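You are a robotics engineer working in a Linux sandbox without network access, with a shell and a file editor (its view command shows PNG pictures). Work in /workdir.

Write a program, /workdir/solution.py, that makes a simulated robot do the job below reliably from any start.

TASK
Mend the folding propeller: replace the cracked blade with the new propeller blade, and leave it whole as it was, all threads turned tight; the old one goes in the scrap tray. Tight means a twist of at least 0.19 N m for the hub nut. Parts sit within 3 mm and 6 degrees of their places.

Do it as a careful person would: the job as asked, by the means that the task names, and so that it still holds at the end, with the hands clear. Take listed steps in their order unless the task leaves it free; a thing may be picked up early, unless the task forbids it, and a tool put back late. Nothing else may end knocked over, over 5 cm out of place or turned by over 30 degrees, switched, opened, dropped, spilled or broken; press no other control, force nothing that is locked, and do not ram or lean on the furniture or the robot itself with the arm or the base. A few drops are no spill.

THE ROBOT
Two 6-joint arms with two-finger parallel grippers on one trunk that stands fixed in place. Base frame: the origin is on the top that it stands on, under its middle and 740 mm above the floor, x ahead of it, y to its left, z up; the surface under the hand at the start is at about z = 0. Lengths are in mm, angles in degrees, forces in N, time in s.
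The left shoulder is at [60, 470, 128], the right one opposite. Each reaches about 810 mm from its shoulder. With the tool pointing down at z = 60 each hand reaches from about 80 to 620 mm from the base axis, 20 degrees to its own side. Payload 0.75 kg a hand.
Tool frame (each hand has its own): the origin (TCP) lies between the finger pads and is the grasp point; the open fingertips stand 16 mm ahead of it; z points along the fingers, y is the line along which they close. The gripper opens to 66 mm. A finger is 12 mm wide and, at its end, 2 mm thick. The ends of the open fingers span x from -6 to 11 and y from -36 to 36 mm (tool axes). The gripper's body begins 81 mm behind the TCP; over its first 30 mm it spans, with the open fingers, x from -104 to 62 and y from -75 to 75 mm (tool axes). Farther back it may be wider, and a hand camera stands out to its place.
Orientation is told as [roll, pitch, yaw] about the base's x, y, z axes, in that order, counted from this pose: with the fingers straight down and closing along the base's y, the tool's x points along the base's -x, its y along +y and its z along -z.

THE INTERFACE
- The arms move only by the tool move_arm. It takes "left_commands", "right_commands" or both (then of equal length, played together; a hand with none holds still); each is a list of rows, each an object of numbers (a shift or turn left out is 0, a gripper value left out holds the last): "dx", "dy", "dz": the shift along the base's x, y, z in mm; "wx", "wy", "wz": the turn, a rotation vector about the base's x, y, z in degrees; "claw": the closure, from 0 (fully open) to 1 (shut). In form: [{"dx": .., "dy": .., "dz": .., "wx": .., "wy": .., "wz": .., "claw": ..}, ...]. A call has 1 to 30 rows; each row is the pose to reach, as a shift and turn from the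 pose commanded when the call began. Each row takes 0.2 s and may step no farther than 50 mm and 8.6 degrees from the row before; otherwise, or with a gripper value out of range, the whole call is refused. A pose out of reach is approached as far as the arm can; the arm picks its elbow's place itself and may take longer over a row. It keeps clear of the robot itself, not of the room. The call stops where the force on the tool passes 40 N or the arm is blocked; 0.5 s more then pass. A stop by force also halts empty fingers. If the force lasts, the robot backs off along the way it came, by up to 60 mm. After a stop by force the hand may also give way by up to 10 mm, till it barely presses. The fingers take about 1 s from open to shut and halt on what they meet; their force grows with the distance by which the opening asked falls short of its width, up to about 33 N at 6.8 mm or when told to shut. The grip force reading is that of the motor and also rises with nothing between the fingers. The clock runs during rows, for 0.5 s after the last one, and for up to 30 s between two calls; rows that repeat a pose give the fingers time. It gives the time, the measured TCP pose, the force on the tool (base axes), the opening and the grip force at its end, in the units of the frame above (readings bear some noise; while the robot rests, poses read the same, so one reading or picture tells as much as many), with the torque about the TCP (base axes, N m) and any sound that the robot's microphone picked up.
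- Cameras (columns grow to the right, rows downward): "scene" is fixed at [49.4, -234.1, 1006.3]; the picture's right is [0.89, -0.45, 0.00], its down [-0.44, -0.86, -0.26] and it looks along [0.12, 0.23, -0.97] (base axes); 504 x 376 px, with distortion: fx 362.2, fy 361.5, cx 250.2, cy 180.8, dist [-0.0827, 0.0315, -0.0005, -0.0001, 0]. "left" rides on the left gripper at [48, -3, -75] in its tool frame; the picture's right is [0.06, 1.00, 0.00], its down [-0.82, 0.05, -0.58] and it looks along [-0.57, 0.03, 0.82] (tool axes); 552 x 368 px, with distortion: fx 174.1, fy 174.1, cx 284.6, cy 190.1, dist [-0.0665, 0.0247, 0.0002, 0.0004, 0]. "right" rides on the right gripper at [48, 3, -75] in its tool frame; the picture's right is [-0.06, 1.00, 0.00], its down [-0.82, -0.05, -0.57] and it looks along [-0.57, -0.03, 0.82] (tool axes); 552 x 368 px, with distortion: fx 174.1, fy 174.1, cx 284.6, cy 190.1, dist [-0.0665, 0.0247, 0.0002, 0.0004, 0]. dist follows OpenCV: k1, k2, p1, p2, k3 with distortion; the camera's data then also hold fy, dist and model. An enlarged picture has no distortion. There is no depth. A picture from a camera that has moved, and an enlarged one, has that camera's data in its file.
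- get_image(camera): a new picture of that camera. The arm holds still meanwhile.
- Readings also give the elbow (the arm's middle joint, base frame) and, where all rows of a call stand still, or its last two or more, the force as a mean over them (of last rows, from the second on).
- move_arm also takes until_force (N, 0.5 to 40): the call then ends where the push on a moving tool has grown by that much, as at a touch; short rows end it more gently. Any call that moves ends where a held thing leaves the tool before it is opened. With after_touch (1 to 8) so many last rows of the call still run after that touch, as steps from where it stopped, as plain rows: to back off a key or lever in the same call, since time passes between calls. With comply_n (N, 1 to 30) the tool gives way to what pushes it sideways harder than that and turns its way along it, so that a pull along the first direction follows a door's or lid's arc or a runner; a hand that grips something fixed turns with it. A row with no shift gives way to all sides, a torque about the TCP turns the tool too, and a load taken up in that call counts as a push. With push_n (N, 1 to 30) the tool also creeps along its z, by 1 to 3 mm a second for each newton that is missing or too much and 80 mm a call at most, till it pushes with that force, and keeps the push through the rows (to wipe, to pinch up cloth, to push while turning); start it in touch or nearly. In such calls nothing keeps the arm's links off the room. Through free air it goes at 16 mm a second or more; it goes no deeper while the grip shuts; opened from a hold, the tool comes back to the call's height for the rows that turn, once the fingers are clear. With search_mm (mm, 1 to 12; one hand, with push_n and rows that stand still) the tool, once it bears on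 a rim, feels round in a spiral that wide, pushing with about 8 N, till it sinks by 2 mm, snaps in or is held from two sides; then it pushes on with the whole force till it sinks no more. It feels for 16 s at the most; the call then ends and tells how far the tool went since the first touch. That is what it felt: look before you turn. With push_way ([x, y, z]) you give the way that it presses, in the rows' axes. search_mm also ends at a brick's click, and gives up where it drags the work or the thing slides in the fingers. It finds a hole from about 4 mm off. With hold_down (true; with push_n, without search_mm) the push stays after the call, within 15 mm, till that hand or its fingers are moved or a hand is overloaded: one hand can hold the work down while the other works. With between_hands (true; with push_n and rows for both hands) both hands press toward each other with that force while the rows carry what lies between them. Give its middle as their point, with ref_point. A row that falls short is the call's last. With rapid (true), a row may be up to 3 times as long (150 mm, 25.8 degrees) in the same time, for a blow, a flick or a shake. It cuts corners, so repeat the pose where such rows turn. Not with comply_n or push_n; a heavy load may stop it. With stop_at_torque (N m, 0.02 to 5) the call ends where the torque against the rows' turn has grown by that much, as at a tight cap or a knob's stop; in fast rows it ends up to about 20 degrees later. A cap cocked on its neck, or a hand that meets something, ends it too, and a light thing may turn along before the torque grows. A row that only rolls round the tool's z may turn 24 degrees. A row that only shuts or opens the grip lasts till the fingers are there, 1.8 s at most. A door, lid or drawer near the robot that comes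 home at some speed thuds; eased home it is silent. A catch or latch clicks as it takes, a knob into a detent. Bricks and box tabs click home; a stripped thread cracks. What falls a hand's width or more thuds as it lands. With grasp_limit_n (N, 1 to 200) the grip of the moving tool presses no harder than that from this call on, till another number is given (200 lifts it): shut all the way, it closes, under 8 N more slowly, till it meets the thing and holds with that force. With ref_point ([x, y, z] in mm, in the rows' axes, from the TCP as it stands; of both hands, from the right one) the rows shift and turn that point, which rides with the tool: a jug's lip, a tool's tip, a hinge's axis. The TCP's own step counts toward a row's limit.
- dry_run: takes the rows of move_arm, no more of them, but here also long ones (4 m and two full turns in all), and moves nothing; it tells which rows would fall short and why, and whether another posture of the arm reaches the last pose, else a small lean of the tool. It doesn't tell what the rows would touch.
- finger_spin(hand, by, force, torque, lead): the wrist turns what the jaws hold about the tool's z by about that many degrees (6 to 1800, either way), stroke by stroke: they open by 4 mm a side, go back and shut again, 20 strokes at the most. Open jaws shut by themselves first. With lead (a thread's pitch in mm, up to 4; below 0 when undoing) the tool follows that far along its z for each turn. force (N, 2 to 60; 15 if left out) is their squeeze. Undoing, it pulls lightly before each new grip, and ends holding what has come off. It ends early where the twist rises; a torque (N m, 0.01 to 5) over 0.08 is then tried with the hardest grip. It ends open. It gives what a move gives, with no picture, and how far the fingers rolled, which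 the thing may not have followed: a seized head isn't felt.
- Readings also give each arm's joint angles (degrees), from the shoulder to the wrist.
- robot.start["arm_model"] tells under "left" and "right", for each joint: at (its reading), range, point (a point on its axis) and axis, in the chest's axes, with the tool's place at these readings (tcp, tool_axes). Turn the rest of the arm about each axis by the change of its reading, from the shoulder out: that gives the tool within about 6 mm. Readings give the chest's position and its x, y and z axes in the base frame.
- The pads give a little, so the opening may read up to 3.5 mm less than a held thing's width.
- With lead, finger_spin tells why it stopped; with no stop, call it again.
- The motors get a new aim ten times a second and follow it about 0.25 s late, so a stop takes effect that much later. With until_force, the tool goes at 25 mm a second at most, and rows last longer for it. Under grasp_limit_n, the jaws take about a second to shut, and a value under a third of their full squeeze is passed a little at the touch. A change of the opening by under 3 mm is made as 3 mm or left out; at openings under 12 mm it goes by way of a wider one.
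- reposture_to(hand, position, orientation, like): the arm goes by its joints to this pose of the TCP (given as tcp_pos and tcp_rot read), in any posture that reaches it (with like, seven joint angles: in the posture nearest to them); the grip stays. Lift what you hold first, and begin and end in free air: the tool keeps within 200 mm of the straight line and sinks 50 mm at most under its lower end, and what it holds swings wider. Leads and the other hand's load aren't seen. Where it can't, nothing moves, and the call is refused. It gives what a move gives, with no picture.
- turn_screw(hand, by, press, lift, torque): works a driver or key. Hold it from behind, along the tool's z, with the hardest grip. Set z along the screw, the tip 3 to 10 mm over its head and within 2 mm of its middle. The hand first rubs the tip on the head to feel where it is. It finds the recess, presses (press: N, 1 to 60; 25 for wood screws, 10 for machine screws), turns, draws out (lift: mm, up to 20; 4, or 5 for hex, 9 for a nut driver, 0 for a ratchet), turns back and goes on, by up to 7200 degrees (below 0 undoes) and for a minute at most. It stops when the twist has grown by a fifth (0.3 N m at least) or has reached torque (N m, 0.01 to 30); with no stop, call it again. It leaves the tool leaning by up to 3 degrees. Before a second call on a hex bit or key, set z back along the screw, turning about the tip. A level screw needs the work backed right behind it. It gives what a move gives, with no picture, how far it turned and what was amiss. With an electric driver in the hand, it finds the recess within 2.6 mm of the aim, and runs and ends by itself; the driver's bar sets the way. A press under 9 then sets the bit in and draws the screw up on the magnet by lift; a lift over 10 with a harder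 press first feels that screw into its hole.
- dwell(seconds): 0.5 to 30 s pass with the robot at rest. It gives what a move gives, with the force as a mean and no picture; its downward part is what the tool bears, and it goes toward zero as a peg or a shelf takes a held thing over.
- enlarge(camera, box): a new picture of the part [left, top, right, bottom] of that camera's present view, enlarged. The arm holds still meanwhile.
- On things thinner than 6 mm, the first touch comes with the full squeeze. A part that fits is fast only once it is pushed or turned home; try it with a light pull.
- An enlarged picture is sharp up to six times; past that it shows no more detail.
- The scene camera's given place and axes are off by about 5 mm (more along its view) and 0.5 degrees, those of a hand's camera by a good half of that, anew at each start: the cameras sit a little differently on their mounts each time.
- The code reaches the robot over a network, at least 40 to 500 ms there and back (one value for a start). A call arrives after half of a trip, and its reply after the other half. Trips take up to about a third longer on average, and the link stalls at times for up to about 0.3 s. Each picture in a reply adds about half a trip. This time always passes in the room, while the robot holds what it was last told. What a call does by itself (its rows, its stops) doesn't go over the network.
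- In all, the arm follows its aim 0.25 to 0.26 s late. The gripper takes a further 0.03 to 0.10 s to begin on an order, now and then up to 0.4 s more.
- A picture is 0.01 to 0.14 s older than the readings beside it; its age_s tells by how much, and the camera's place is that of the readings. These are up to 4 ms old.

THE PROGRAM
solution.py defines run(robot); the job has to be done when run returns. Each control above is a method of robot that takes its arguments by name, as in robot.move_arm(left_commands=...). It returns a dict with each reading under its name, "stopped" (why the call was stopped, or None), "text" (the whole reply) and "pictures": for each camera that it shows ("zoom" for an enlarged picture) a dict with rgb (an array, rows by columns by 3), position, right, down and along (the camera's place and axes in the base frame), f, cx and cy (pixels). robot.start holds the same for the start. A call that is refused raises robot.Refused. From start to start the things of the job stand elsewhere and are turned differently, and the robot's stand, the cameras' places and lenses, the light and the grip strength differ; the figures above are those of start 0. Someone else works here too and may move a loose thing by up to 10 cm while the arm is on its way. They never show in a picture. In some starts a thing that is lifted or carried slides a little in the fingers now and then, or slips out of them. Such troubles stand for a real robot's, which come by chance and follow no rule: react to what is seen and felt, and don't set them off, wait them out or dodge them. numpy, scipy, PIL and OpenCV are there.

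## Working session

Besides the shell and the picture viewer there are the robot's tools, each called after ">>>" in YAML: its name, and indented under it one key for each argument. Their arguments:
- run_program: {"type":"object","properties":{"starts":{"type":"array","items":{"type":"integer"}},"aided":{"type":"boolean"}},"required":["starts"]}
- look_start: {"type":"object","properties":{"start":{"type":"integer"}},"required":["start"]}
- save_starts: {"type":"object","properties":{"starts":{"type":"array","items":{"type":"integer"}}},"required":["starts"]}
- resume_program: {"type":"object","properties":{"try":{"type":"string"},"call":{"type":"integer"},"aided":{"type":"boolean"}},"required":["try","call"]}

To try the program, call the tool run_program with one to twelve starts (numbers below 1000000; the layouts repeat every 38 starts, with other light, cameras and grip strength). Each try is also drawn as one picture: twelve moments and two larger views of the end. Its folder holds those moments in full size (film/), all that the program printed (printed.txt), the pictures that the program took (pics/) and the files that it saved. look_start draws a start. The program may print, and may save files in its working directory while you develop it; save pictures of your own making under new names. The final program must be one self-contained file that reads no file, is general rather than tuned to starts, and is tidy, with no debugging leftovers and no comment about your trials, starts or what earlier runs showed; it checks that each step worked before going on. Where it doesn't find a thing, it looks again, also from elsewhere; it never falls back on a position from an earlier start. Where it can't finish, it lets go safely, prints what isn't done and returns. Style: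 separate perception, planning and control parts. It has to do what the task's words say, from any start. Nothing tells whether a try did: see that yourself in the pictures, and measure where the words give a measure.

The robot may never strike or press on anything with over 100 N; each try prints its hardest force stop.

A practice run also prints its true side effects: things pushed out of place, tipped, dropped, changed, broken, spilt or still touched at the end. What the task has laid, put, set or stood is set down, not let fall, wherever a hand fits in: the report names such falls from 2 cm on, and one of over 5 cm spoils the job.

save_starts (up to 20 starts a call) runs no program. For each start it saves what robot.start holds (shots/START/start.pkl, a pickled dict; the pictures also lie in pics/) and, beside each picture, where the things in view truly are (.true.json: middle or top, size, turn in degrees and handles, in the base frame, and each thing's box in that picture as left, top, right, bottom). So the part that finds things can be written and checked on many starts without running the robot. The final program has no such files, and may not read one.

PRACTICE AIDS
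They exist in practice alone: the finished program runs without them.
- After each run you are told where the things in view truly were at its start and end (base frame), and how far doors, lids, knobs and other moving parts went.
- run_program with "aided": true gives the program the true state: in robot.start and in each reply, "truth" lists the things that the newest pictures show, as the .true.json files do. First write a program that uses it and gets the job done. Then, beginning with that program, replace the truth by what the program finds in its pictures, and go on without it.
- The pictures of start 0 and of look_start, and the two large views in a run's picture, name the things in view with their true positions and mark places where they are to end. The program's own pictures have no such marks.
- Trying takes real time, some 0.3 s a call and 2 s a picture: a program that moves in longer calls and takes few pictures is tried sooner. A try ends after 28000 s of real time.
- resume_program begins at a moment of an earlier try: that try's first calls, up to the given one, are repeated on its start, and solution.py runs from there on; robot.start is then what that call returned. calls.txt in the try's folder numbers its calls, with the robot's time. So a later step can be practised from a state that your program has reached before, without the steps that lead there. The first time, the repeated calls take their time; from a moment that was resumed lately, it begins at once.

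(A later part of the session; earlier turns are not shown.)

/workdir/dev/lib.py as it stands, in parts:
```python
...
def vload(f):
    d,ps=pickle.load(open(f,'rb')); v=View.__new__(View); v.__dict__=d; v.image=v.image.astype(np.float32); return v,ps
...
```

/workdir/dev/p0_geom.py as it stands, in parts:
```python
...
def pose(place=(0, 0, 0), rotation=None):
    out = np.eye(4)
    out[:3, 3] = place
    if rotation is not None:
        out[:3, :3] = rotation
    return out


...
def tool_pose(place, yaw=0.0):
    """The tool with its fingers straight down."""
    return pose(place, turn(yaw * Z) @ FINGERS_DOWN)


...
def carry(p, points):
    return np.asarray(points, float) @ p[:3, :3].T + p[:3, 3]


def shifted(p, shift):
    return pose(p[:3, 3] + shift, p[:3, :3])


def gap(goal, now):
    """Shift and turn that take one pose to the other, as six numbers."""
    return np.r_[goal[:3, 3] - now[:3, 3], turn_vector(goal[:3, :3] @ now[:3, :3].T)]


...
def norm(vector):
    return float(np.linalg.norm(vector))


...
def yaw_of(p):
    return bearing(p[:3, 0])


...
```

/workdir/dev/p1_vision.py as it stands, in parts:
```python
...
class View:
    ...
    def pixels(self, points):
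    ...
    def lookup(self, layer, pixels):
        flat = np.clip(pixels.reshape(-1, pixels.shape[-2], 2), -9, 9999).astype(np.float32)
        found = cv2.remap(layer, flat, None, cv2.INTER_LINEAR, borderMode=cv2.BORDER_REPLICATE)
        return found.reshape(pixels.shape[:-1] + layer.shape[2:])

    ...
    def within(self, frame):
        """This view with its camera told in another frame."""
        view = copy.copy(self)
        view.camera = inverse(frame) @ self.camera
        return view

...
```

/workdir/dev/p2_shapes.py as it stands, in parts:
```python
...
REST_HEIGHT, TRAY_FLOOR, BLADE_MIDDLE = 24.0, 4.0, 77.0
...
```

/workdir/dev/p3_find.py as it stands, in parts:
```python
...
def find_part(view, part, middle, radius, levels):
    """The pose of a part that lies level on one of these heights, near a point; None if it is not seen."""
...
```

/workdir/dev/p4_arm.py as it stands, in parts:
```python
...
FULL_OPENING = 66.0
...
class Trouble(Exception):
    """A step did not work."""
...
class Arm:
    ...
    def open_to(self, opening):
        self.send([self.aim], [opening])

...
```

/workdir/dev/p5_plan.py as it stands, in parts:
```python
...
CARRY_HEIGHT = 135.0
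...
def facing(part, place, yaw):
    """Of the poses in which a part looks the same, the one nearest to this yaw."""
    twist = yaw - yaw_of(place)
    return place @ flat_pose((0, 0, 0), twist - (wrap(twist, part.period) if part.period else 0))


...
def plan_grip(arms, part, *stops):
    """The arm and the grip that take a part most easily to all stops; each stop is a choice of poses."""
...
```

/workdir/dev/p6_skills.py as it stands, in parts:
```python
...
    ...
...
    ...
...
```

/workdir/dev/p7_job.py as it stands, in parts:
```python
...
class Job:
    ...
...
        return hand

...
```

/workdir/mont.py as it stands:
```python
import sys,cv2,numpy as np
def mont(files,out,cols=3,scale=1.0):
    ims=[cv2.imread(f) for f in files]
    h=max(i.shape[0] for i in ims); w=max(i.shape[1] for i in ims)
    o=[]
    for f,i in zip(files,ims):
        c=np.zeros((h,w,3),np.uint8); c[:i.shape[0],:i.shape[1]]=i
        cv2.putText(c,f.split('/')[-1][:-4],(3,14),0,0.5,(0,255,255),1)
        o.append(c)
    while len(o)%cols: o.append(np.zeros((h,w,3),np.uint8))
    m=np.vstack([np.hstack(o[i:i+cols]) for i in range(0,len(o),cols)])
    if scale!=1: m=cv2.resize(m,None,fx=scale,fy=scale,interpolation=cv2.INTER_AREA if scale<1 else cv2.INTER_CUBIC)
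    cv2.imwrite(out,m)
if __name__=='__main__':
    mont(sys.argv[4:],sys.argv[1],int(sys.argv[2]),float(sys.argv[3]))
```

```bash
    options = [(price + strain(arm, at_height(place @ grip, CARRY_HEIGHT)), place)
               for price, place in sorted(options, key=lambda option: option[0])[:60]]
    price, place = min(options, key=lambda option: option[0], default=(np.inf, None))
    if np.isinf(price):
        raise Trouble(f"there is no room to put the {part.name} down")
    log('parking', part.name, six(inverse(bench.stand) @ place), price)  #DBG
    return place


def tray_places(tray):
    """The two poses in which a blade lies along the middle of the tray."""
    return [tray @ flat_pose(TRAY_FLOOR * Z, yaw) @ pose(-BLADE_MIDDLE * X) for yaw in (0, 180)]
E
cat > p6_skills.py <<'E'


# ============================================================================
# Control: what a hand can do
# ============================================================================

HUB_OUTLINE = ring(33, 38, count=12)
STROKE = 143.0


class Hand(Arm):
    """An arm with its camera at the bench. 'load' is the part that it holds, 'held' that part's pose in the tool."""

    def __init__(self, link, side, bench):
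        super().__init__(link, side)
        self.bench, self.load, self.held = bench, None, None
        self.home_yaw = -90.0 * self.sign
        self.rest_pose = tool_pose((330, 470 * self.sign, 270))

    # --- Seeing ---

    def see(self, *close):
        """A wide view, and an enlarged one of each set of points."""
        wide = self.look()
        views = [wide] + [self.link.look_closer(self.side, wide, points) for points in close]
        for view in views:
            self.hide_fingers(view)
        return views

    def past_load(self, view):
        for body in self.load.bodies if self.load else []:
            view = view.without(carry(self.pose @ self.held, body))
        return view

    def take_bearing(self, views, guess=None):
        """Corrects the hand's pose, and the views' cameras, by the stand's landmarks."""
        stand, shape = self.bench.stand, self.bench.landmarks()
        clear = [self.past_load(view) for view in views]
        near, far = ([3, 3, 3, 1, 1, 1], 5), ([15, 15, 15, 4, 4, 4], 14)
        for spread, reach in (near, far) if guess is None else (far,):
            found = fit(clear, shape, stand if guess is None else guess, spread, reach)
            log('bearing', gap(stand @ inverse(found.pose) @ self.pose, self.pose), found.support, found.count, found.doubt); keep('bearing', clear[-1], (shape, found.pose))  #DBG
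            if found.count > 70 and found.support > 0.3:
                correction = stand @ inverse(found.pose)
                self.set_true_pose(correction @ self.pose)
                for view in views:
                    view.camera = correction @ view.camera
                return
        raise Trouble(f"the {self.side} hand does not see the stand")

    def check_grip(self):
        if not -4.0 < self.opening - self.load.width < 3.0:
            raise Trouble(f"the {self.load.name} is not in the fingers")

    def measure_load(self, views):
        """Measures how the part lies in the fingers."""
        self.check_grip()
        views = [view.within(self.pose) for view in views]
        found = fit(views, self.load.shape, self.held, [3, 1, 3, 1, 4 if self.load.period else 2, 1], 5)
        log('load', self.load.name, six(found.pose @ pose(rotation=FINGERS_DOWN) @ pose(rotation=FINGERS_DOWN)), gap(found.pose, self.held), found.support, found.count, found.doubt); keep('load', views[-1], (self.load.shape, found.pose))  #DBG
        if found.support < 0.3:
            raise Trouble(f"the {self.load.name} is not seen in the fingers")
        self.held = found.pose

    def load_outline(self):
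        return carry(self.pose @ self.held, self.load.bodies[0])

    def study_hub(self):
        """Takes a close bearing at the hub, and measures the load if there is one."""
        outline = carry(self.bench.stand, HUB_OUTLINE)
        views = self.see(np.vstack([outline, self.load_outline()]) if self.load else outline)
        if self.load:
            self.measure_load(views)
        self.take_bearing(views)
        return views

    def measure_seat(self, part, views, height):
        """How high a part sits on its pin or shaft, if it is there near this height; else None."""
        guess = self.bench.stand @ at_height(part.seat, height)
        found = fit(views, part.shape, guess, [0.5, 0.5, 4, 1, 1, 2], 5)
        miss = gap(found.pose, guess)
        log('seat', part.name, height, miss, found.support, found.count); keep('seat', views[-1], (part.shape, found.pose))  #DBG
        return height + miss[2] if found.support > 0.35 and norm(miss[:2]) < 2.5 else None

    # --- Going about ---

    def travel(self, goal, height=CARRY_HEIGHT):
        """Rises clear of the things on the table, goes over the goal by the clearest way, and sinks to it."""
        start = self.pose
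        if norm(gap(goal, start)[:2]) < 15 and norm(gap(goal, start)[3:]) < 20:
            return self.move(goal, pace=12)
        ends = [at_height(p, max(p[2, 3], height)) for p in (start, goal)]
        load = carry(self.held, self.load.points[::6]) if self.load else np.zeros((0, 3))
        route = plan_route(self, self.bench.room, *ends, load)[1] if self.bench.room else ends[1:]
        self.move(ends[0], *route, goal)

    def retire(self):
        if norm(gap(self.rest_pose, self.pose)[:3]) > 40:
            self.travel(self.rest_pose)

    def over_stand(self, x, y, z):
        return self.bench.stand @ tool_pose((x, y, z), self.home_yaw)

    # --- Taking and leaving ---

    def grasp(self, part, grip):
        """Comes down on a part from close above and shuts the fingers on it."""
        goal = part.pose @ grip
        self.move(shifted(goal, 12 * Z), pace=10)
        self.settle(shifted(goal, 12 * Z), 1.5, angle=1.0, tries=2)
        self.move(goal, pace=4)
        self.settle(goal, 1.0, angle=1.0, tries=4)
        self.close_on(part)

    def close_on(self, part):
        self.send([self.slack_aim()])
        self.shut()
        self.load, self.held = part, inverse(self.pose) @ part.pose
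        self.held[1, 3] = 0.0
        st(self, 'shut on ' + part.name)  #DBG
        self.check_grip()

    def release(self):
        """Opens the fingers round the load, and notes where it was left."""
        part, self.load = self.load, None
        part.pose = self.pose @ self.held
        self.send([self.slack_aim()])
        self.open_to(part.width + 16)
        self.move(shifted(self.pose, 35 * Z), pace=8)

    def take_from_stand(self, part, grip):
        self.open_to(part.width + 18)
        above = shifted(part.pose @ grip, 32 * Z)
        self.travel(at_height(above, max(above[2, 3], CARRY_HEIGHT)))
        self.take_bearing(self.see())
        self.move(above, pace=12)
        self.study_hub()
        self.grasp(part, grip)
        self.lift_off()

    def lift_off(self):
        """Draws the load straight up, off its pin or shaft."""
        part = self.load
        start = self.pose
        rise = part.mouth + 4 - (start @ self.held)[2, 3]
        self.move(shifted(start, rise * Z), pace=3, free=False)
        st(self, 'lifted')  #DBG
        part.mounted = False
        self.study_hub()
        if (self.pose @ self.held)[2, 3] < part.mouth - 1:
            raise Trouble(f"the {part.name} did not come off")

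    def take_from_table(self, part, grip):
        levels = [part.pose[2, 3] if part.pose[2, 3] > 12 else 0.0]
        self.open_to(FULL_OPENING)
        self.travel(shifted(part.pose @ grip, 65 * Z))
        for _ in range(3):
            found = find_part(self.clear_view(part), part, part.pose[:3, 3], 130, levels)
            if found is None:
                raise Trouble(f"the {part.name} is not where it was")
            found = facing(part, found, yaw_of(part.pose))
            moved, part.pose = norm(gap(found, part.pose)[:2]), found
            if moved < 20:
                break
            self.travel(shifted(part.pose @ grip, 65 * Z))
        self.open_to(part.width + 20)
        self.move(shifted(part.pose @ grip, 30 * Z), pace=10)
        views = self.see(carry(part.pose, 1.6 * part.bodies[0]))
        found = fit(views, part.shape, part.pose, [4, 4, 3, 1.5, 1.5, 3], 7)
        log('close', part.name, six(found.pose), gap(found.pose, part.pose), found.support, found.count, found.doubt); keep('close', views[-1], (part.shape, found.pose))  #DBG
        if found.support < 0.4:
            raise Trouble(f"the {part.name} is not where it was")
        part.pose = found.pose
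        self.grasp(part, grip)
        self.move(shifted(self.pose, 20 * Z), pace=5, free=False)
        self.measure_load(self.see(self.load_outline()))

    def clear_view(self, part):
        """A wide view without the stand and the other parts."""
        view = self.see()[0].without(carry(self.bench.stand, STAND_BODY), 0)
        for other in self.bench.parts:
            if other is not part and other.pose is not None and other.material == part.material:
                view = view.without(carry(other.pose, other.points), 4)
        keep('clear', view)  #DBG
        return view

    def put_down(self, place):
        self.travel(shifted(place, 25 * Z) @ inverse(self.held))
        self.measure_load(self.see(self.load_outline()))
        self.move(shifted(place, 6 * Z) @ inverse(self.held), pace=8)
        self.move(shifted(place, -2.5 * Z) @ inverse(self.held), pace=2.5, free=False)
        st(self, 'down')  #DBG
        self.check_grip()
        self.release()

    # --- Fitting ---

    def holding_at(self, height, offset=(0, 0)):
        """The tool's pose that has the load over its seat, with its underside at this height."""
        seat = shifted(at_height(self.load.seat, height), (*offset, 0))
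        return self.bench.stand @ seat @ inverse(self.held)

    def load_miss(self, height, offset=(0, 0)):
        return gap(self.holding_at(height, offset) @ self.held, self.pose @ self.held)

    def line_up(self, height, offset):
        for _ in range(4):
            self.settle(self.holding_at(height, offset), 0.4, self.held[:3, 3], 0.8)
            self.study_hub()
            miss = self.load_miss(height, offset)
            log('line up', miss)  #DBG
            if norm(miss[:2]) < 0.6 and abs(miss[2]) < 1.5 and norm(miss[3:]) < 2:
                return

    def slide_on(self, depth):
        """Brings the load over its pin or shaft, and down it till its underside is at this height."""
        part = self.load
        self.travel(self.holding_at(SHAFT_TOP + 14))
        self.study_hub()
        self.move(self.holding_at(part.mouth + 6), pace=6)
        self.study_hub()
        for offset in [(0, 0), (0, 0), (0, 1), (0, -1), (1, 0), (-1, 0)]:
            self.move(self.holding_at(part.mouth + 2.5, offset), pace=2)
            self.line_up(part.mouth + 2.5, offset)
            self.move(self.holding_at(part.mouth - 5, offset), pace=1.2, free=False)
            self.study_hub()
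            miss = self.load_miss(part.mouth - 5)
            st(self, 'slid'); log('   miss', miss)  #DBG
            if miss[2] > -2.5 and norm(miss[:2]) < 3:
                break
            self.move(self.holding_at(part.mouth + 4), pace=2, free=False)
        else:
            raise Trouble(f"the {part.name} does not go on")
        self.move(self.holding_at(depth), pace=2, free=False)
        st(self, 'deep'); log('   miss', self.load_miss(depth))  #DBG

    # --- Turning the nut ---

    def strokes(self, way, height, force):
        """Two strokes on the nut, which is at this height; way is +1 for anticlockwise, -1 for clockwise."""
        nut = self.bench.nut
        aim = self.slack_aim(self.over_stand(0, 0, height + nut.grip[2]))
        self.send([aim])
        out = [aim @ flat_pose((0, 0, 0), -self.sign * STROKE * k / 6) for k in range(7)]
        opened = nut.width + 10
        shut_out = way == self.sign
        aims = out + out[::-1] if shut_out else out[1:] + out[::-1] + out[:1]
        openings = [0.0] * 7 + [opened] * 7 if shut_out else [opened] * 6 + [0.0] * 7 + [opened]
        self.send(aims * 2, openings * 2, grasp_limit_n=force)
        st(self, 'strokes')  #DBG

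    def straddle_nut(self, height):
        """Puts the open fingers round the nut, on its axis. Tells how high the nut is."""
        nut = self.bench.nut
        self.open_to(nut.width + 18)
        self.travel(self.over_stand(0, 0, height + nut.grip[2] + 30))
        self.study_hub()
        self.move(self.over_stand(0, 0, height + nut.grip[2] + 1), pace=5)
        return self.follow_nut(height)

    def follow_nut(self, height):
        """Measures the nut's height near this one, and brings the fingers level with it."""
        nut = self.bench.nut
        height = self.measure_seat(nut, self.study_hub(), height)
        if height is None:
            raise Trouble("the hub nut is not seen on the shaft")
        goal = self.over_stand(0, 0, height + nut.grip[2])
        log('nut at', height, gap(goal, self.pose))  #DBG
        self.settle(goal, 1.2, angle=1.0, tries=3)
        return height

    def unscrew(self):
        nut = self.bench.nut
        height = self.straddle_nut(NUT_SEAT)
        rise = 2 * STROKE / 360 * THREAD_PITCH
        for _ in range(14):
            free = height > THREAD_START - 1.0
            self.strokes(1, height + rise / 2, 200)
            height = self.follow_nut(min(height + rise, THREAD_START))
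            if free and height > THREAD_START - 0.7:
                nut.pose = self.bench.stand @ at_height(nut.seat, height)
                return
        raise Trouble("the hub nut does not come loose")

    def screw_down(self):
        height = self.straddle_nut(THREAD_START)
        rise = 2 * STROKE / 360 * THREAD_PITCH
        log('CHECKPOINT screw')  #DBG
        for _ in range(14):
            if height < NUT_SEAT + 1.6:
                return
            self.strokes(-1, height - rise / 2, 200)
            height = self.follow_nut(max(height - rise, NUT_SEAT))
        raise Trouble("the hub nut does not run down")
E
cat > p7_job.py <<'E'


# ============================================================================
# The job
# ============================================================================

LOOKOUTS = [(200, 150, 230), (200, 380, 230)]


class Job:
    def __init__(self, robot):
        self.link, self.bench = Link(robot), Bench()
        self.hands = [Hand(self.link, side, self.bench) for side in ("left", "right")]
        self.fitter = None

    def use(self, hand):
        """Clears the table of the other hand."""
        for other in self.hands:
            if other is not hand:
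                other.retire()
        return hand

    def hunt(self, what, finder, hands=None):
        """Looks for a thing with the scene camera, and then with the hands from several places."""
        self.use(None)
        found = finder(self.link.look("scene"))
        for hand in hands or self.hands:
            for x, y, z in LOOKOUTS:
                if found is None:
                    self.use(hand).travel(tool_pose((x, y * hand.sign, z), hand.home_yaw))
                    found = finder(hand.see()[0])
        if found is None:
            raise Trouble(f"the {what} is not to be seen")
        return found

    def survey(self):
        bench, seats = self.bench, [blade_seat(1), blade_seat(-1)]
        for hand in self.hands:
            hand.anchor()
            hand.open_to(FULL_OPENING)
        self.use(None)
        self.link.call("dwell", seconds=0.5)
        for hand in self.hands:
            hand.look()
        scene = self.link.look("scene")
        keep('scene', scene)  #DBG
        bench.stand = self.hunt("stand", lambda view: find_stand(view, seats, *WORK_AREA, np.arange(-88, 90, 4.0)))
        for part, seat in zip((bench.good, bench.cracked), seats):
            bench.mount(part, seat)
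        found = fit([scene], bench.landmarks(), bench.stand, [10, 10, 3, 0.5, 0.5, 4], 8)
        log('scene fit', six(found.pose), found.support)  #DBG
        if found.support > 0.3:
            bench.stand = flat_pose(found.pose[:3, 3] * (1, 1, 0), yaw_of(found.pose))
        self.fitter = min(self.hands, key=lambda hand: norm(hand.chain.shoulder - bench.stand[:3, 3]) - 15 * hand.sign)
        for part, z in ((bench.bar, BAR_SEAT), (bench.nut, NUT_SEAT), (bench.spinner, NUT_SEAT)):
            bench.mount(part, flat_pose((0, 0, z), self.fitter.home_yaw))
        views, marks = [scene], np.zeros(2)
        for hand in sorted(self.hands, key=lambda hand: hand is self.fitter):
            self.use(hand).travel(hand.over_stand(0, 70 * hand.sign, 185))
            view = hand.look()
            hand.gauge_camera(view)
            hand.hide_fingers(view)
            guess = find_stand(view, seats, bench.stand[:3, 3], 60, yaw_of(bench.stand) + np.arange(-10, 11, 2.0))
            hand.take_bearing([view], bench.stand if guess is None else guess)
            hand.take_bearing([view])
            views.append(view)
            for k, seat in enumerate(seats):
                place = bench.stand @ seat
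                close = self.link.look_closer(hand.side, view, carry(place, WING_BODY[4:].reshape(-1, 3)))
                hand.hide_fingers(close)
                mark = blemish(close, place)
                log('blemish', k, mark); keep(f'wing{k}', close, ([], place))  #DBG
                marks[k] += mark or 0.0
        bad = int(np.argmax(marks))
        bench.mount(bench.good, seats[1 - bad])
        bench.mount(bench.cracked, seats[bad])
        bench.new.seat = seats[bad]
        columns = [(np.zeros(3), 45.0)] + [(hand.chain.shoulder, 95.0) for hand in self.hands]
        bench.room = Room(views, bench.stand, columns)
        cv2.imwrite('room.png', np.hstack([bench.room.bare * 3, bench.room.depth * 3]).clip(0, 255).astype(np.uint8))  #DBG

    def set_aside(self, part):
        hand = self.use(self.fitter)
        if part is self.bench.nut:
            hand.unscrew()
            hand.close_on(part)
            hand.lift_off()
        else:
            hand.take_from_stand(part, tool_pose(part.grip))
        hand.put_down(plan_parking(hand, self.bench, part))

    def scrap(self):
        bench, part = self.bench, self.bench.cracked
        bench.tray = self.hunt("scrap tray", lambda view: find_tray(view, *WORK_AREA), self.hands[::-1])
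        hand, grip = plan_grip(self.hands, part, [part.pose], tray_places(bench.tray))
        self.use(hand).take_from_stand(part, grip)
        for _ in range(3):
            start, load = at_height(hand.pose, CARRY_HEIGHT), carry(hand.held, part.points[::6])
            goals = [at_height(place @ inverse(hand.held), CARRY_HEIGHT) for place in tray_places(bench.tray)]
            goal = min(goals, key=lambda goal: plan_route(hand, bench.room, start, goal, load)[0])
            hand.travel(goal)
            tray = find_tray(hand.past_load(hand.see()[0]), bench.tray[:3, 3], 130)
            if tray is None:
                raise Trouble("the scrap tray is not where it was")
            moved, bench.tray = norm(gap(tray, bench.tray)[:2]), tray
            if moved < 25:
                break
        hand.put_down(min(tray_places(bench.tray), key=lambda place: norm(gap(place, hand.pose @ hand.held))))

    def fit_part(self, part):
        bench = self.bench
        if part is bench.new:
            part.pose = self.hunt("new blade", lambda view: find_part(
                view.without(carry(bench.stand, STAND_BODY), 0).without(carry(bench.tray, TRAY_BODY), 0),
                part, *WORK_AREA, [REST_HEIGHT]))
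            hand, grip = plan_grip(self.hands, part, [part.pose], [bench.stand @ part.seat])
        else:
            hand, grip = self.fitter, tool_pose(part.grip)
            part.pose = facing(part, at_height(part.pose, 0), yaw_of(bench.stand @ part.seat))
        self.use(hand).take_from_table(part, grip)
        height = THREAD_START if part is bench.nut else part.seat[2, 3]
        hand.slide_on(height - (15 if part is bench.spinner else 2))
        hand.release()
        log('seated', hand.measure_seat(part, hand.study_hub(), height))  #DBG
        bench.mount(part)
        if part is bench.nut:
            hand.screw_down()

    def steps(self):
        bench = self.bench
        return [("survey", self.survey),
                ("spinner off", lambda: self.set_aside(bench.spinner)),
                ("nut off", lambda: self.set_aside(bench.nut)),
                ("bar off", lambda: self.set_aside(bench.bar)),
                ("scrap", self.scrap),
                ("blade on", lambda: self.fit_part(bench.new)),
                ("bar on", lambda: self.fit_part(bench.bar)),
                ("nut on", lambda: self.fit_part(bench.nut)),
                ("spinner on", lambda: self.fit_part(bench.spinner))]


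def run(robot):
    robot = Rec(robot)  #DBG
    job = Job(robot)
    try:
        for name, step in job.steps():
            log('=====', name, _T[0])  #DBG
            step()
        job.use(None)
    except Exception:  #DBG
        log(traceback.format_exc()); print(traceback.format_exc())  #DBG
    finally:
        done()  #DBG
E
cat > ../b.sh <<'E'
#!/bin/bash
cd /workdir/dev; cat p0_geom.py p1_vision.py p2_shapes.py p3_find.py p4_arm.py p5_plan.py p6_skills.py p7_job.py dbg.py "$@" > ../solution.py; python3 -m py_compile ../solution.py
E
cd ..; ./b.sh; python3 - <<'E'
exec(open('/workdir/dev/lib.py').read())
import time
for k in range(40):
    s,T=shot(k); v=View(s['pictures']['scene']); t0=time.time()
    sc=[]
    def log(*a):
        if a[0] in('find stand','tray'): sc.append(round(a[1],2))
        elif a[0]=='   fit': sc.append((round(a[2],2),a[3]))
        elif a[0]=='find': sc.append(a[2][:2])
    S=find_stand(v,[blade_seat(1),blade_seat(-1)],*WORK_AREA,np.arange(-88,90,4.))
    tr=find_tray(v,*WORK_AREA); nb=find_part(v.without(carry(S,STAND_BODY),0),blade('n'),*WORK_AREA,levels=(24,)) if S is not None else None
    e=lambda p,n,d=0:None if p is None or n not in T else np.round(np.r_[carry(p,[d,0,0])[:2]-T[n]['centre'][:2],wrap(yaw_of(p)-T[n]['yaw'],360 if d else 90)])
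    print(k,e(S,'clamp bar'),e(tr,'scrap tray'),e(nb,'new',77),sc,round(time.time()-t0,1))
E
```

```text
0 [ 0. -8.  0.] [ 2. -7.  0.] [ 3. -9. -1.] [0.8, 0.92, [0.95, 0.93], (0.99, 244), (0.83, 206), (0.83, 206), (0.99, 244)] 3.4
1 [-8. -5.  0.] [-2. -4.  0.] [-5. -3.  0.] [0.76, 0.97, [0.91, 0.89], (0.94, 244), (0.81, 210), (0.81, 210), (0.93, 243)] 2.9
2 [-5. 18.  0.] [-1. 18.  0.] [  -8.   18. -179.] [0.75, 0.95, [0.8, 0.8], (0.73, 191), (0.62, 152), (0.62, 153), (0.73, 190)] 3.2
3 [ 2. 10.  0.] [ 5. 12. -1.] [ 9.  8. -1.] [0.75, 0.64, [0.93, 0.93], (0.96, 237), (0.82, 202), (0.8, 198), (0.96, 238)] 3.2
4 [-8.  2.  0.] [-3.  2. -1.] [-2.  1. -1.] [0.69, 0.92, [0.93, 0.92], (1.0, 247), (0.79, 206), (0.8, 208), (1.0, 247)] 3.2
5 [ 5. -5.  0.] [10. -4.  1.] [ 7. -5. -1.] [0.75, 0.95, [0.94, 0.94], (0.95, 235), (0.81, 201), (0.78, 192), (0.95, 235)] 3.2
6 [0. 2. 0.] [ 3.  6. -1.] [ 3.  2. -0.] [0.68, 0.92, [0.87, 0.86], (0.91, 225), (0.84, 208), (0.83, 206), (0.91, 225)] 3.5
7 [8. 2. 0.] [13. -0.  0.] [ 6.  2. -0.] [0.77, 0.68, [0.95, 0.95], (1.0, 247), (0.8, 198), (0.83, 205), (1.0, 247)] 2.8
8 None None None [0.38, 0.8] 1.4
9 [ 8. 10.  0.] [ 8.  8. -1.] [ 5. 16. -1.] [0.72, 0.64, [0.7, 0.68], (0.74, 183), (0.87, 216), (0.88, 217), (0.74, 183)] 3.2
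10 [-8. -2.  0.] [ 2. -6.  0.] [-10.  -4.   1.] [0.69, 0.92, [0.94, 0.94], (0.99, 245), (0.8, 208), (0.81, 210), (0.99, 245)] 3.3
11 [2. 0. 0.] [ 5. -4.  0.] [ 4.  3. -0.] [0.72, 0.91, [0.95, 0.95], (0.82, 214), (1.0, 259), (1.0, 259), (0.82, 214)] 3.0
12 [ 2. -2.  0.] [ 5. -8. -1.] [ 6. -2. -1.] [0.75, 0.97, [0.97, 0.96], (0.99, 245), (0.69, 170), (0.7, 172), (0.99, 245)] 3.5
13 [-2.  2.  0.] [ 1. -0.  0.] [-1.  3. -1.] [0.79, 0.95, [0.96, 0.95], (1.0, 247), (0.8, 197), (0.8, 197), (1.0, 247)] 3.4
14 [ 0. -2.  0.] [ 9. -5.  0.] [-2. -1.  0.] [0.73, 0.97, [0.96, 0.94], (1.0, 247), (0.77, 189), (0.77, 190), (1.0, 247)] 2.7
15 [0. 0. 0.] [ 5. -4. -0.] [ -4.  -1. 178.] [0.58, 0.53, [0.77, 0.77], (0.82, 201), (0.8, 197), (0.8, 197), (0.81, 200)] 3.1
16 [2. 2. 0.] [ 9.  1. -1.] [ 6.  0. -1.] [0.72, 0.96, [0.96, 0.95], (1.0, 260), (0.74, 193), (0.74, 193), (1.0, 260)] 3.4
17 [ 5. 10.  0.] [11. 10.  2.] [ 7. 10.  1.] [0.74, 0.61, [0.94, 0.91], (0.99, 258), (0.87, 226), (0.87, 226), (0.99, 258)] 3.5
18 [0. 0. 0.] [ 4. -0.  0.] [ 1.  5. -0.] [0.78, 0.92, [0.98, 0.96], (1.0, 259), (0.77, 199), (0.77, 199), (1.0, 259)] 3.6
19 [-2.  0.  0.] [ 2. -3. -0.] [-2. -0. -1.] [0.75, 0.95, [0.88, 0.88], (0.99, 245), (0.83, 206), (0.82, 203), (0.99, 244)] 3.7
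20 [ 0. -2.  0.] [ 6. -1. -0.] [ 2. -5. -1.] [0.76, 0.77, [0.87, 0.85], (0.87, 216), (0.75, 185), (0.74, 184), (0.87, 215)] 3.4
21 [-2.  2.  0.] [ 3.  3. -0.] [-5.  1.  0.] [0.74, 0.96, [0.95, 0.94], (1.0, 246), (0.82, 214), (0.82, 213), (1.0, 246)] 3.3
22 [2. 2. 0.] [ 5.  0. -0.] [ 5.  1. -0.] [0.79, 0.73, [0.96, 0.96], (0.99, 245), (0.82, 202), (0.81, 201), (1.0, 246)] 2.9
23 [  5. -10.   0.] [  7. -11.   0.] [ 6. -9. -1.] [0.79, 0.93, [0.96, 0.94], (1.0, 260), (0.74, 193), (0.74, 193), (1.0, 260)] 2.8
24 [ 0. -5.  0.] [  4. -19.  -0.] [-1. -5.  0.] [0.69, 0.82, [0.93, 0.92], (0.9, 223), (0.64, 158), (0.65, 160), (0.91, 224)] 3.3
25 [ 2. 15.  0.] [ 5. 14. -1.] [ 6. 16.  0.] [0.73, 0.92, [0.88, 0.87], (0.53, 139), (0.9, 235), (0.9, 235), (0.53, 139)] 3.5
26 [-12.  15.   0.] [-10.  23.   0.] [-25.  19. 175.] [0.59, 0.68, [0.35, 0.34], (0.74, 144), (0.63, 123), (0.62, 121), (0.78, 152)] 3.5
27 [  2. -10.   0.] [ 8. -5. -0.] [  3. -11.  -1.] [0.78, 0.86, [0.72, 0.7], (0.82, 203), (0.66, 164), (0.66, 163), (0.81, 201)] 3.8
28 [0. 8. 0.] [-0.  7.  0.] [ 2. 10. -3.] [0.74, 0.86, [0.7, 0.68], (0.85, 209), (0.93, 230), (0.92, 227), (0.77, 190)] 3.6
29 [-8. -5.  0.] [-3. -7. -1.] [-6. -5. -0.] [0.74, 0.89, [0.97, 0.95], (1.0, 260), (0.73, 191), (0.74, 193), (1.0, 260)] 3.3
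30 [5. 0. 0.] [ 6.  4. -1.] [6. 2. 0.] [0.75, 0.78, [0.95, 0.95], (1.0, 260), (0.83, 215), (0.85, 221), (1.0, 260)] 3.3
31 [ 5. 12.  0.] [10.  5. -0.] [ 3. 18. -0.] [0.73, 0.97, [0.92, 0.91], (0.9, 222), (0.73, 181), (0.72, 178), (0.91, 224)] 3.1
32 [-12.   0.   0.] [-8.  0. -0.] [-10.   2.  -1.] [0.77, 0.95, [0.93, 0.91], (1.0, 247), (0.82, 203), (0.83, 205), (1.0, 247)] 3.1
33 [-2.  0.  0.] [-5.  8. -0.] [ 2.  1. -1.] [0.72, 0.94, [0.93, 0.91], (1.0, 260), (0.71, 184), (0.71, 184), (1.0, 260)] 3.2
34 [-8.  8.  0.] [-3.  2. -1.] [-5.  5.  0.] [0.67, 0.65, [0.94, 0.92], (0.92, 240), (0.67, 174), (0.66, 172), (0.93, 241)] 3.4
35 [ 2. 15.  0.] [ 8. 16. -0.] [-0. 19. -0.] [0.76, 0.89, [0.77, 0.75], (0.79, 196), (0.88, 218), (0.88, 217), (0.8, 198)] 3.5
36 [2. 0. 0.] [ 5. -3. -0.] [ 3. -3.  0.] [0.75, 0.97, [0.94, 0.93], (0.78, 193), (0.98, 242), (0.98, 242), (0.79, 195)] 3.9
37 [ 0. -2.  0.] [ 6. -0.  0.] [-0. -3.  1.] [0.78, 0.67, [0.97, 0.95], (1.0, 246), (0.8, 197), (0.8, 197), (1.0, 246)] 3.8
38 [-5.  5.  0.] [-4.  8. -0.] [-1.  4. -1.] [0.78, 0.93, [0.94, 0.93], (1.0, 247), (0.81, 211), (0.81, 210), (1.0, 247)] 3.3
39 [ 0. 10.  0.] [10. 17.  1.] [ -6.  14. 180.] [0.74, 0.9, [0.66, 0.64], (0.68, 178), (0.64, 166), (0.63, 164), (0.68, 176)] 3.4
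```

```bash
cd /workdir/dev; python3 - <<'E'
s=open('p6_skills.py').read()
a=s.index('    def take_from_table'); b=s.index('        self.open_to(part.width + 20)')
s=s[:a]+'''    def spot(self, part):
        """Finds a part below the hand, near where it was. Tells whether it has kept its place."""
        levels = [0.0, REST_HEIGHT] if part.period == 360 else [0.0]
        found = find_part(self.clear_view(part), part, part.pose[:3, 3], 170 if part.period == 360 else 130, levels)
        if found is None:
            raise Trouble(f"the {part.name} is not where it was")
        was, part.pose = part.pose, facing(part, found, yaw_of(part.pose))
        return norm(gap(part.pose, was)[:2]) < 20 and norm(gap(part.pose, was)[3:]) < 15

    def look_over(self, part):
        self.open_to(FULL_OPENING)
        middle = carry(part.pose, part.points.mean(0))
        self.travel(tool_pose((*middle[:2], CARRY_HEIGHT), self.home_yaw))
        self.spot(part)

    def take_from_table(self, part, grip):
        self.open_to(FULL_OPENING)
        for _ in range(3):
            self.travel(shifted(part.pose @ grip, 65 * Z))
            if self.spot(part):
                break
'''+s[b:]
open('p6_skills.py','w').write(s)
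s=open('p7_job.py').read()
s=s.replace('''            hand, grip = plan_grip(self.hands, part, [part.pose], [bench.stand @ part.seat])
''','''            self.use(self.nearest(part.pose)).look_over(part)
            hand, grip = plan_grip(self.hands, part, [part.pose], [bench.stand @ part.seat])
''').replace('''min(self.hands, key=lambda hand: norm(hand.chain.shoulder - bench.stand[:3, 3]) - 15 * hand.sign)''','self.nearest(bench.stand)').replace('''    def hunt(''','''    def nearest(self, place):
        return min(self.hands, key=lambda hand: norm(hand.chain.shoulder - place[:3, 3]) - 20 * hand.sign)

    def hunt(''')
open('p7_job.py','w').write(s)
E
cd ..; ./b.sh
```

```text
(no output)
```

>>> run_program:
  starts: [3]
  aided: true

```text
start 3: the program ran to its end; ended at 69 s after 53 calls; force stops 0; side effects: none; picture: runs/016_start3/film.png
truly, at the start (base frame, mm): propeller blade middle [269.0, 372.0, 28.0], turned -5.0 degrees; propeller blade middle [215.0, 153.0, 49.0], turned 90.0 degrees; clamp bar middle [215.0, 50.0, 57.0], turned -90.0 degrees; spinner middle [215.0, 50.0, 85.0], turned -90.0 degrees; cracked blade middle [215.0, -53.0, 49.0], turned -90.0 degrees; scrap tray top [247.0, -273.0, 4.0], turned -72.0 degrees; blade rest middle [267.0, 372.0, 12.0], turned -95.0 degrees; leaflet middle [549.0, 48.0, 133.0], turned -94.0 degrees; scrap tray middle [247.0, -273.0, 14.0], turned -72.0 degrees; parts bin middle [550.0, 390.0, 30.0], turned -90.0 degrees; copper link middle [-20.0, -150.0, 8.0], turned -90.0 degrees; parts bin middle [550.0, 560.0, 30.0], turned -90.0 degrees
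truly, at the end (base frame, mm): propeller blade middle [269.0, 372.0, 28.0], turned -5.0 degrees; propeller blade middle [215.0, 153.0, 49.0], turned 90.0 degrees; clamp bar middle [215.0, 50.0, 57.0], turned -90.0 degrees; hub nut middle [215.0, 50.0, 69.0], turned -90.0 degrees; spinner middle [124.0, 54.0, 23.0], turned -90.0 degrees; cracked blade middle [215.0, -53.0, 49.0], turned -90.0 degrees; scrap tray top [247.0, -273.0, 4.0], turned -72.0 degrees; copper link middle [-20.0, -150.0, 8.0], turned -90.0 degrees; leaflet middle [549.0, 48.0, 133.0], turned -94.0 degrees; blade rest middle [267.0, 372.0, 12.0], turned -95.0 degrees; scrap tray middle [247.0, -273.0, 14.0], turned -72.0 degrees; field case middle [570.0, -380.0, 38.0], turned -90.0 degrees
Traceback (most recent call last):
  File "solution.py", line 1398, in run
    step()
    ~~~~^^
  File "solution.py", line 1383, in <lambda>
    ("nut off", lambda: self.set_aside(bench.nut)),
                        ~~~~~~~~~~~~~~^^^^^^^^^^^
  File "solution.py", line 1334, in set_aside
    hand.unscrew()
    ~~~~~~~~~~~~^^
  File "solution.py", line 1226, in unscrew
    height = self.straddle_nut(NUT_SEAT)
  File "solution.py", line 1211, in straddle_nut
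    return self.follow_nut(height)
           ~~~~~~~~~~~~~~~^^^^^^^^
  File "solution.py", line 1218, in follow_nut
    raise Trouble("the hub nut is not seen on the shaft")
<run_path>.Trouble: the hub nut is not seen on the shaft
```

```bash
cd /workdir; D=$(ls -d runs/* | tail -1); cut -c1-200 $D/log.txt; python3 mont.py /tmp/m.png 4 0.85 $(ls $D/v*.png | head -24)
```

```text
#0 ===== survey 0.00
#11 find stand 0.75 [217.5  60.   45.    0.    0.    0. ]
#11 scene fit [219.52  59.7   -1.91   0.11  -0.15  -0.74] 0.75
#14 mount [ 1.32 -1.7  -4.01  0.17 -0.29 -0.32] 1.00 317
#14 find stand 0.70 [209.52  42.2   45.     0.     0.     5.26]
#14 bearing [ 5.73 10.81  3.91  0.89  0.13 -4.81] 0.71 677 [0.08 0.12 0.27 0.15 0.15 0.04]
#14 bearing [-0.   -0.01 -0.    0.   -0.    0.  ] 0.71 677 [0.08 0.12 0.27 0.15 0.15 0.04]
#15 blemish 0 0.00
#16 blemish 1 0.10
#20 mount [-1.86  0.73  0.64  0.12 -0.33 -0.17] 0.99 321
#20 find stand 0.50 [229.52  57.2   45.     0.     0.     1.26]
#20 bearing [-1.54  7.96  0.33 -2.11  2.95 -1.01] 0.64 624 [0.08 0.14 0.3  0.18 0.16 0.05]
#20 bearing [ 0.01  0.02 -0.   -0.01  0.    0.  ] 0.64 625 [0.08 0.14 0.29 0.18 0.16 0.05]
#21 blemish 0 0.00
#22 blemish 1 0.18
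#22 ===== spinner off 32.10
#25 bearing [-2.64  0.68 -2.72 -0.08 -0.04  0.06] 0.65 537 [0.06 0.15 0.26 0.16 0.12 0.05]
#28 bearing [-0.06  0.28 -0.42 -0.08  0.13 -0.02] 0.63 762 [0.04 0.1  0.11 0.12 0.06 0.04]
#35 heard: pop
#35 shut on spinner left [218.32  57.58  87.54  -0.06   0.54 -90.96] F [-2.7, 7.9, -0.2] T [-0.38, -0.03, -0.02] w 35.10 g 32.50 t 47.30
#36 lifted left [218.16  57.73 113.71  -0.14   0.71 -91.14] F [-1.4, 0.0, -9.3] T [-0.33, -0.13, -0.03] w 35.10 g 32.40 t 50.20
#38 load spinner [-0.28  0.06 26.45  0.04  1.93 -0.25] [-2.18  0.06  0.89  0.11  2.47 -0.03] 0.59 140 [0.06 0.05 0.48 0.28 0.92 0.88]
#38 bearing [ 0.27 -0.42  0.38  0.05 -0.03 -0.09] 0.86 645 [0.04 0.1  0.13 0.13 0.07 0.04]
#38 parking spinner [-90.   0.   0.   0.   0. -90.] 4.50
#41 load spinner [-0.45  0.09 27.31  0.17  3.4  -0.12] [-0.17  0.04  0.86  0.14  1.47  0.12] 0.84 205 [0.05 0.04 0.18 0.14 0.33 0.85]
#43 down left [128.57  61.85  25.94  -0.05  -3.67 -90.87] F [-0.4, -8.5, 13.6] T [0.45, 0.16, -0.03] w 35.10 g 32.30 t 57.60
#46 ===== nut off 61.80
#50 bearing [-0.25  0.14 -0.32 -0.02  0.03  0.07] 0.78 935 [0.03 0.1  0.1  0.12 0.05 0.04]
#53 bearing [ 0.35 -0.02 -0.06  0.04 -0.08 -0.01] 0.67 736 [0.04 0.09 0.09 0.11 0.06 0.04]
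#53 seat hub nut 62.00 [-0.07 -0.25 -1.02  0.06  0.41 -0.11] 0.32 86
#53 Traceback (most recent call last):
  File "solution.py", line 1398, in run
    step()
    ~~~~^^
  File "solution.py", line 1383, in <lambda>
    ("nut off", lambda: self.set_aside(bench.nut)),
                        ~~~~~~~~~~~~~~^^^^^^^^^^^
  File "solution.py", line 1334, in set_aside
    hand.unscrew()
    ~~~~~~~~~~~~^^
  File "solution.py", line 1226, in unscrew
    height = self.straddle_nut(NUT_SEAT)
  File "solution.py", line 1211, in straddle_nut
    return self.follow_nut(height)
           ~~~~~~~~~~~~~~~^^^^^^^^
  File "solution.py", line 1218, in follow_nut
    raise Trouble("the hub nut is not seen on the shaft")
<run_path>.Trouble: the hub nut is not seen on the shaft
```

View /tmp/m.png

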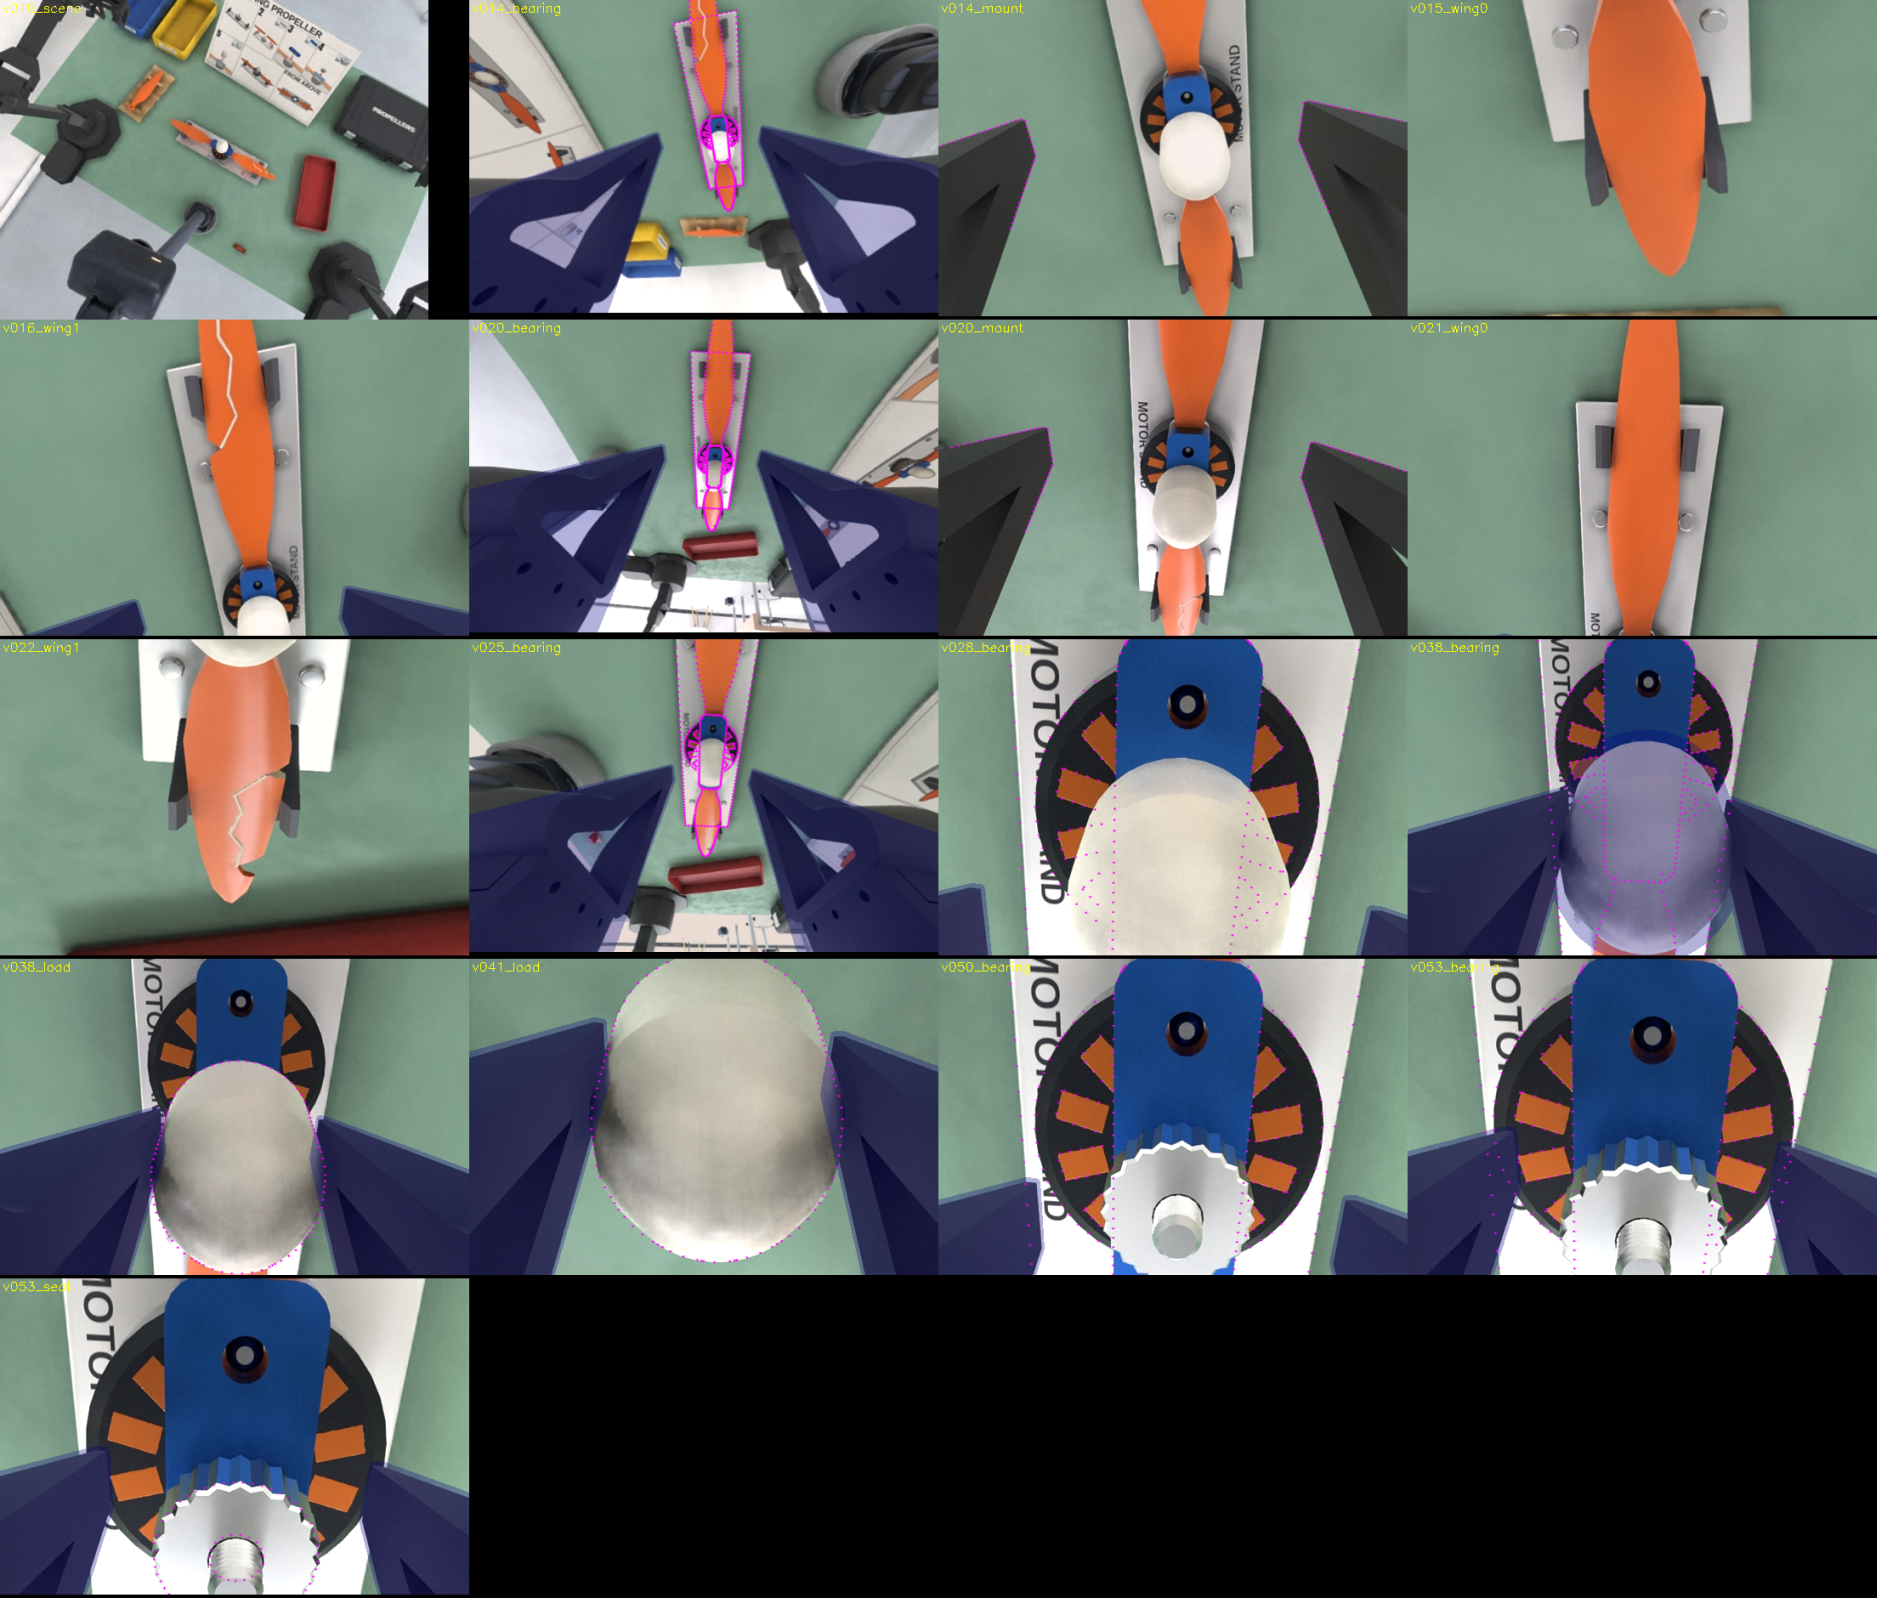

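```bash
cd /workdir; python3 - <<'E'
exec(open('/workdir/dev/lib.py').read())
ims=[]
for f,z in (('runs/016_start3/v050_bearing.pkl',76.5),('runs/016_start3/v053_bearing.pkl',76.5)):
    v,ps=vload(f); v=v.within(ps[0])
    for zz in (z,):
        o=np.arange(-16,16,0.04); xs,ys=np.meshgrid(o,o)
        im=v.lookup(v.image,v.pixels(np.stack([xs,ys,np.full_like(xs,zz)],-1)))[:,:,::-1].clip(0,255).astype(np.uint8).copy()
        for r in (4,12,13): cv2.circle(im,(400,400),int(r/0.04),(255,0,255),1)
        ims.append(im)
cv2.imwrite('/tmp/a.png',np.hstack(ims))
E
```

```text
(no output)
```

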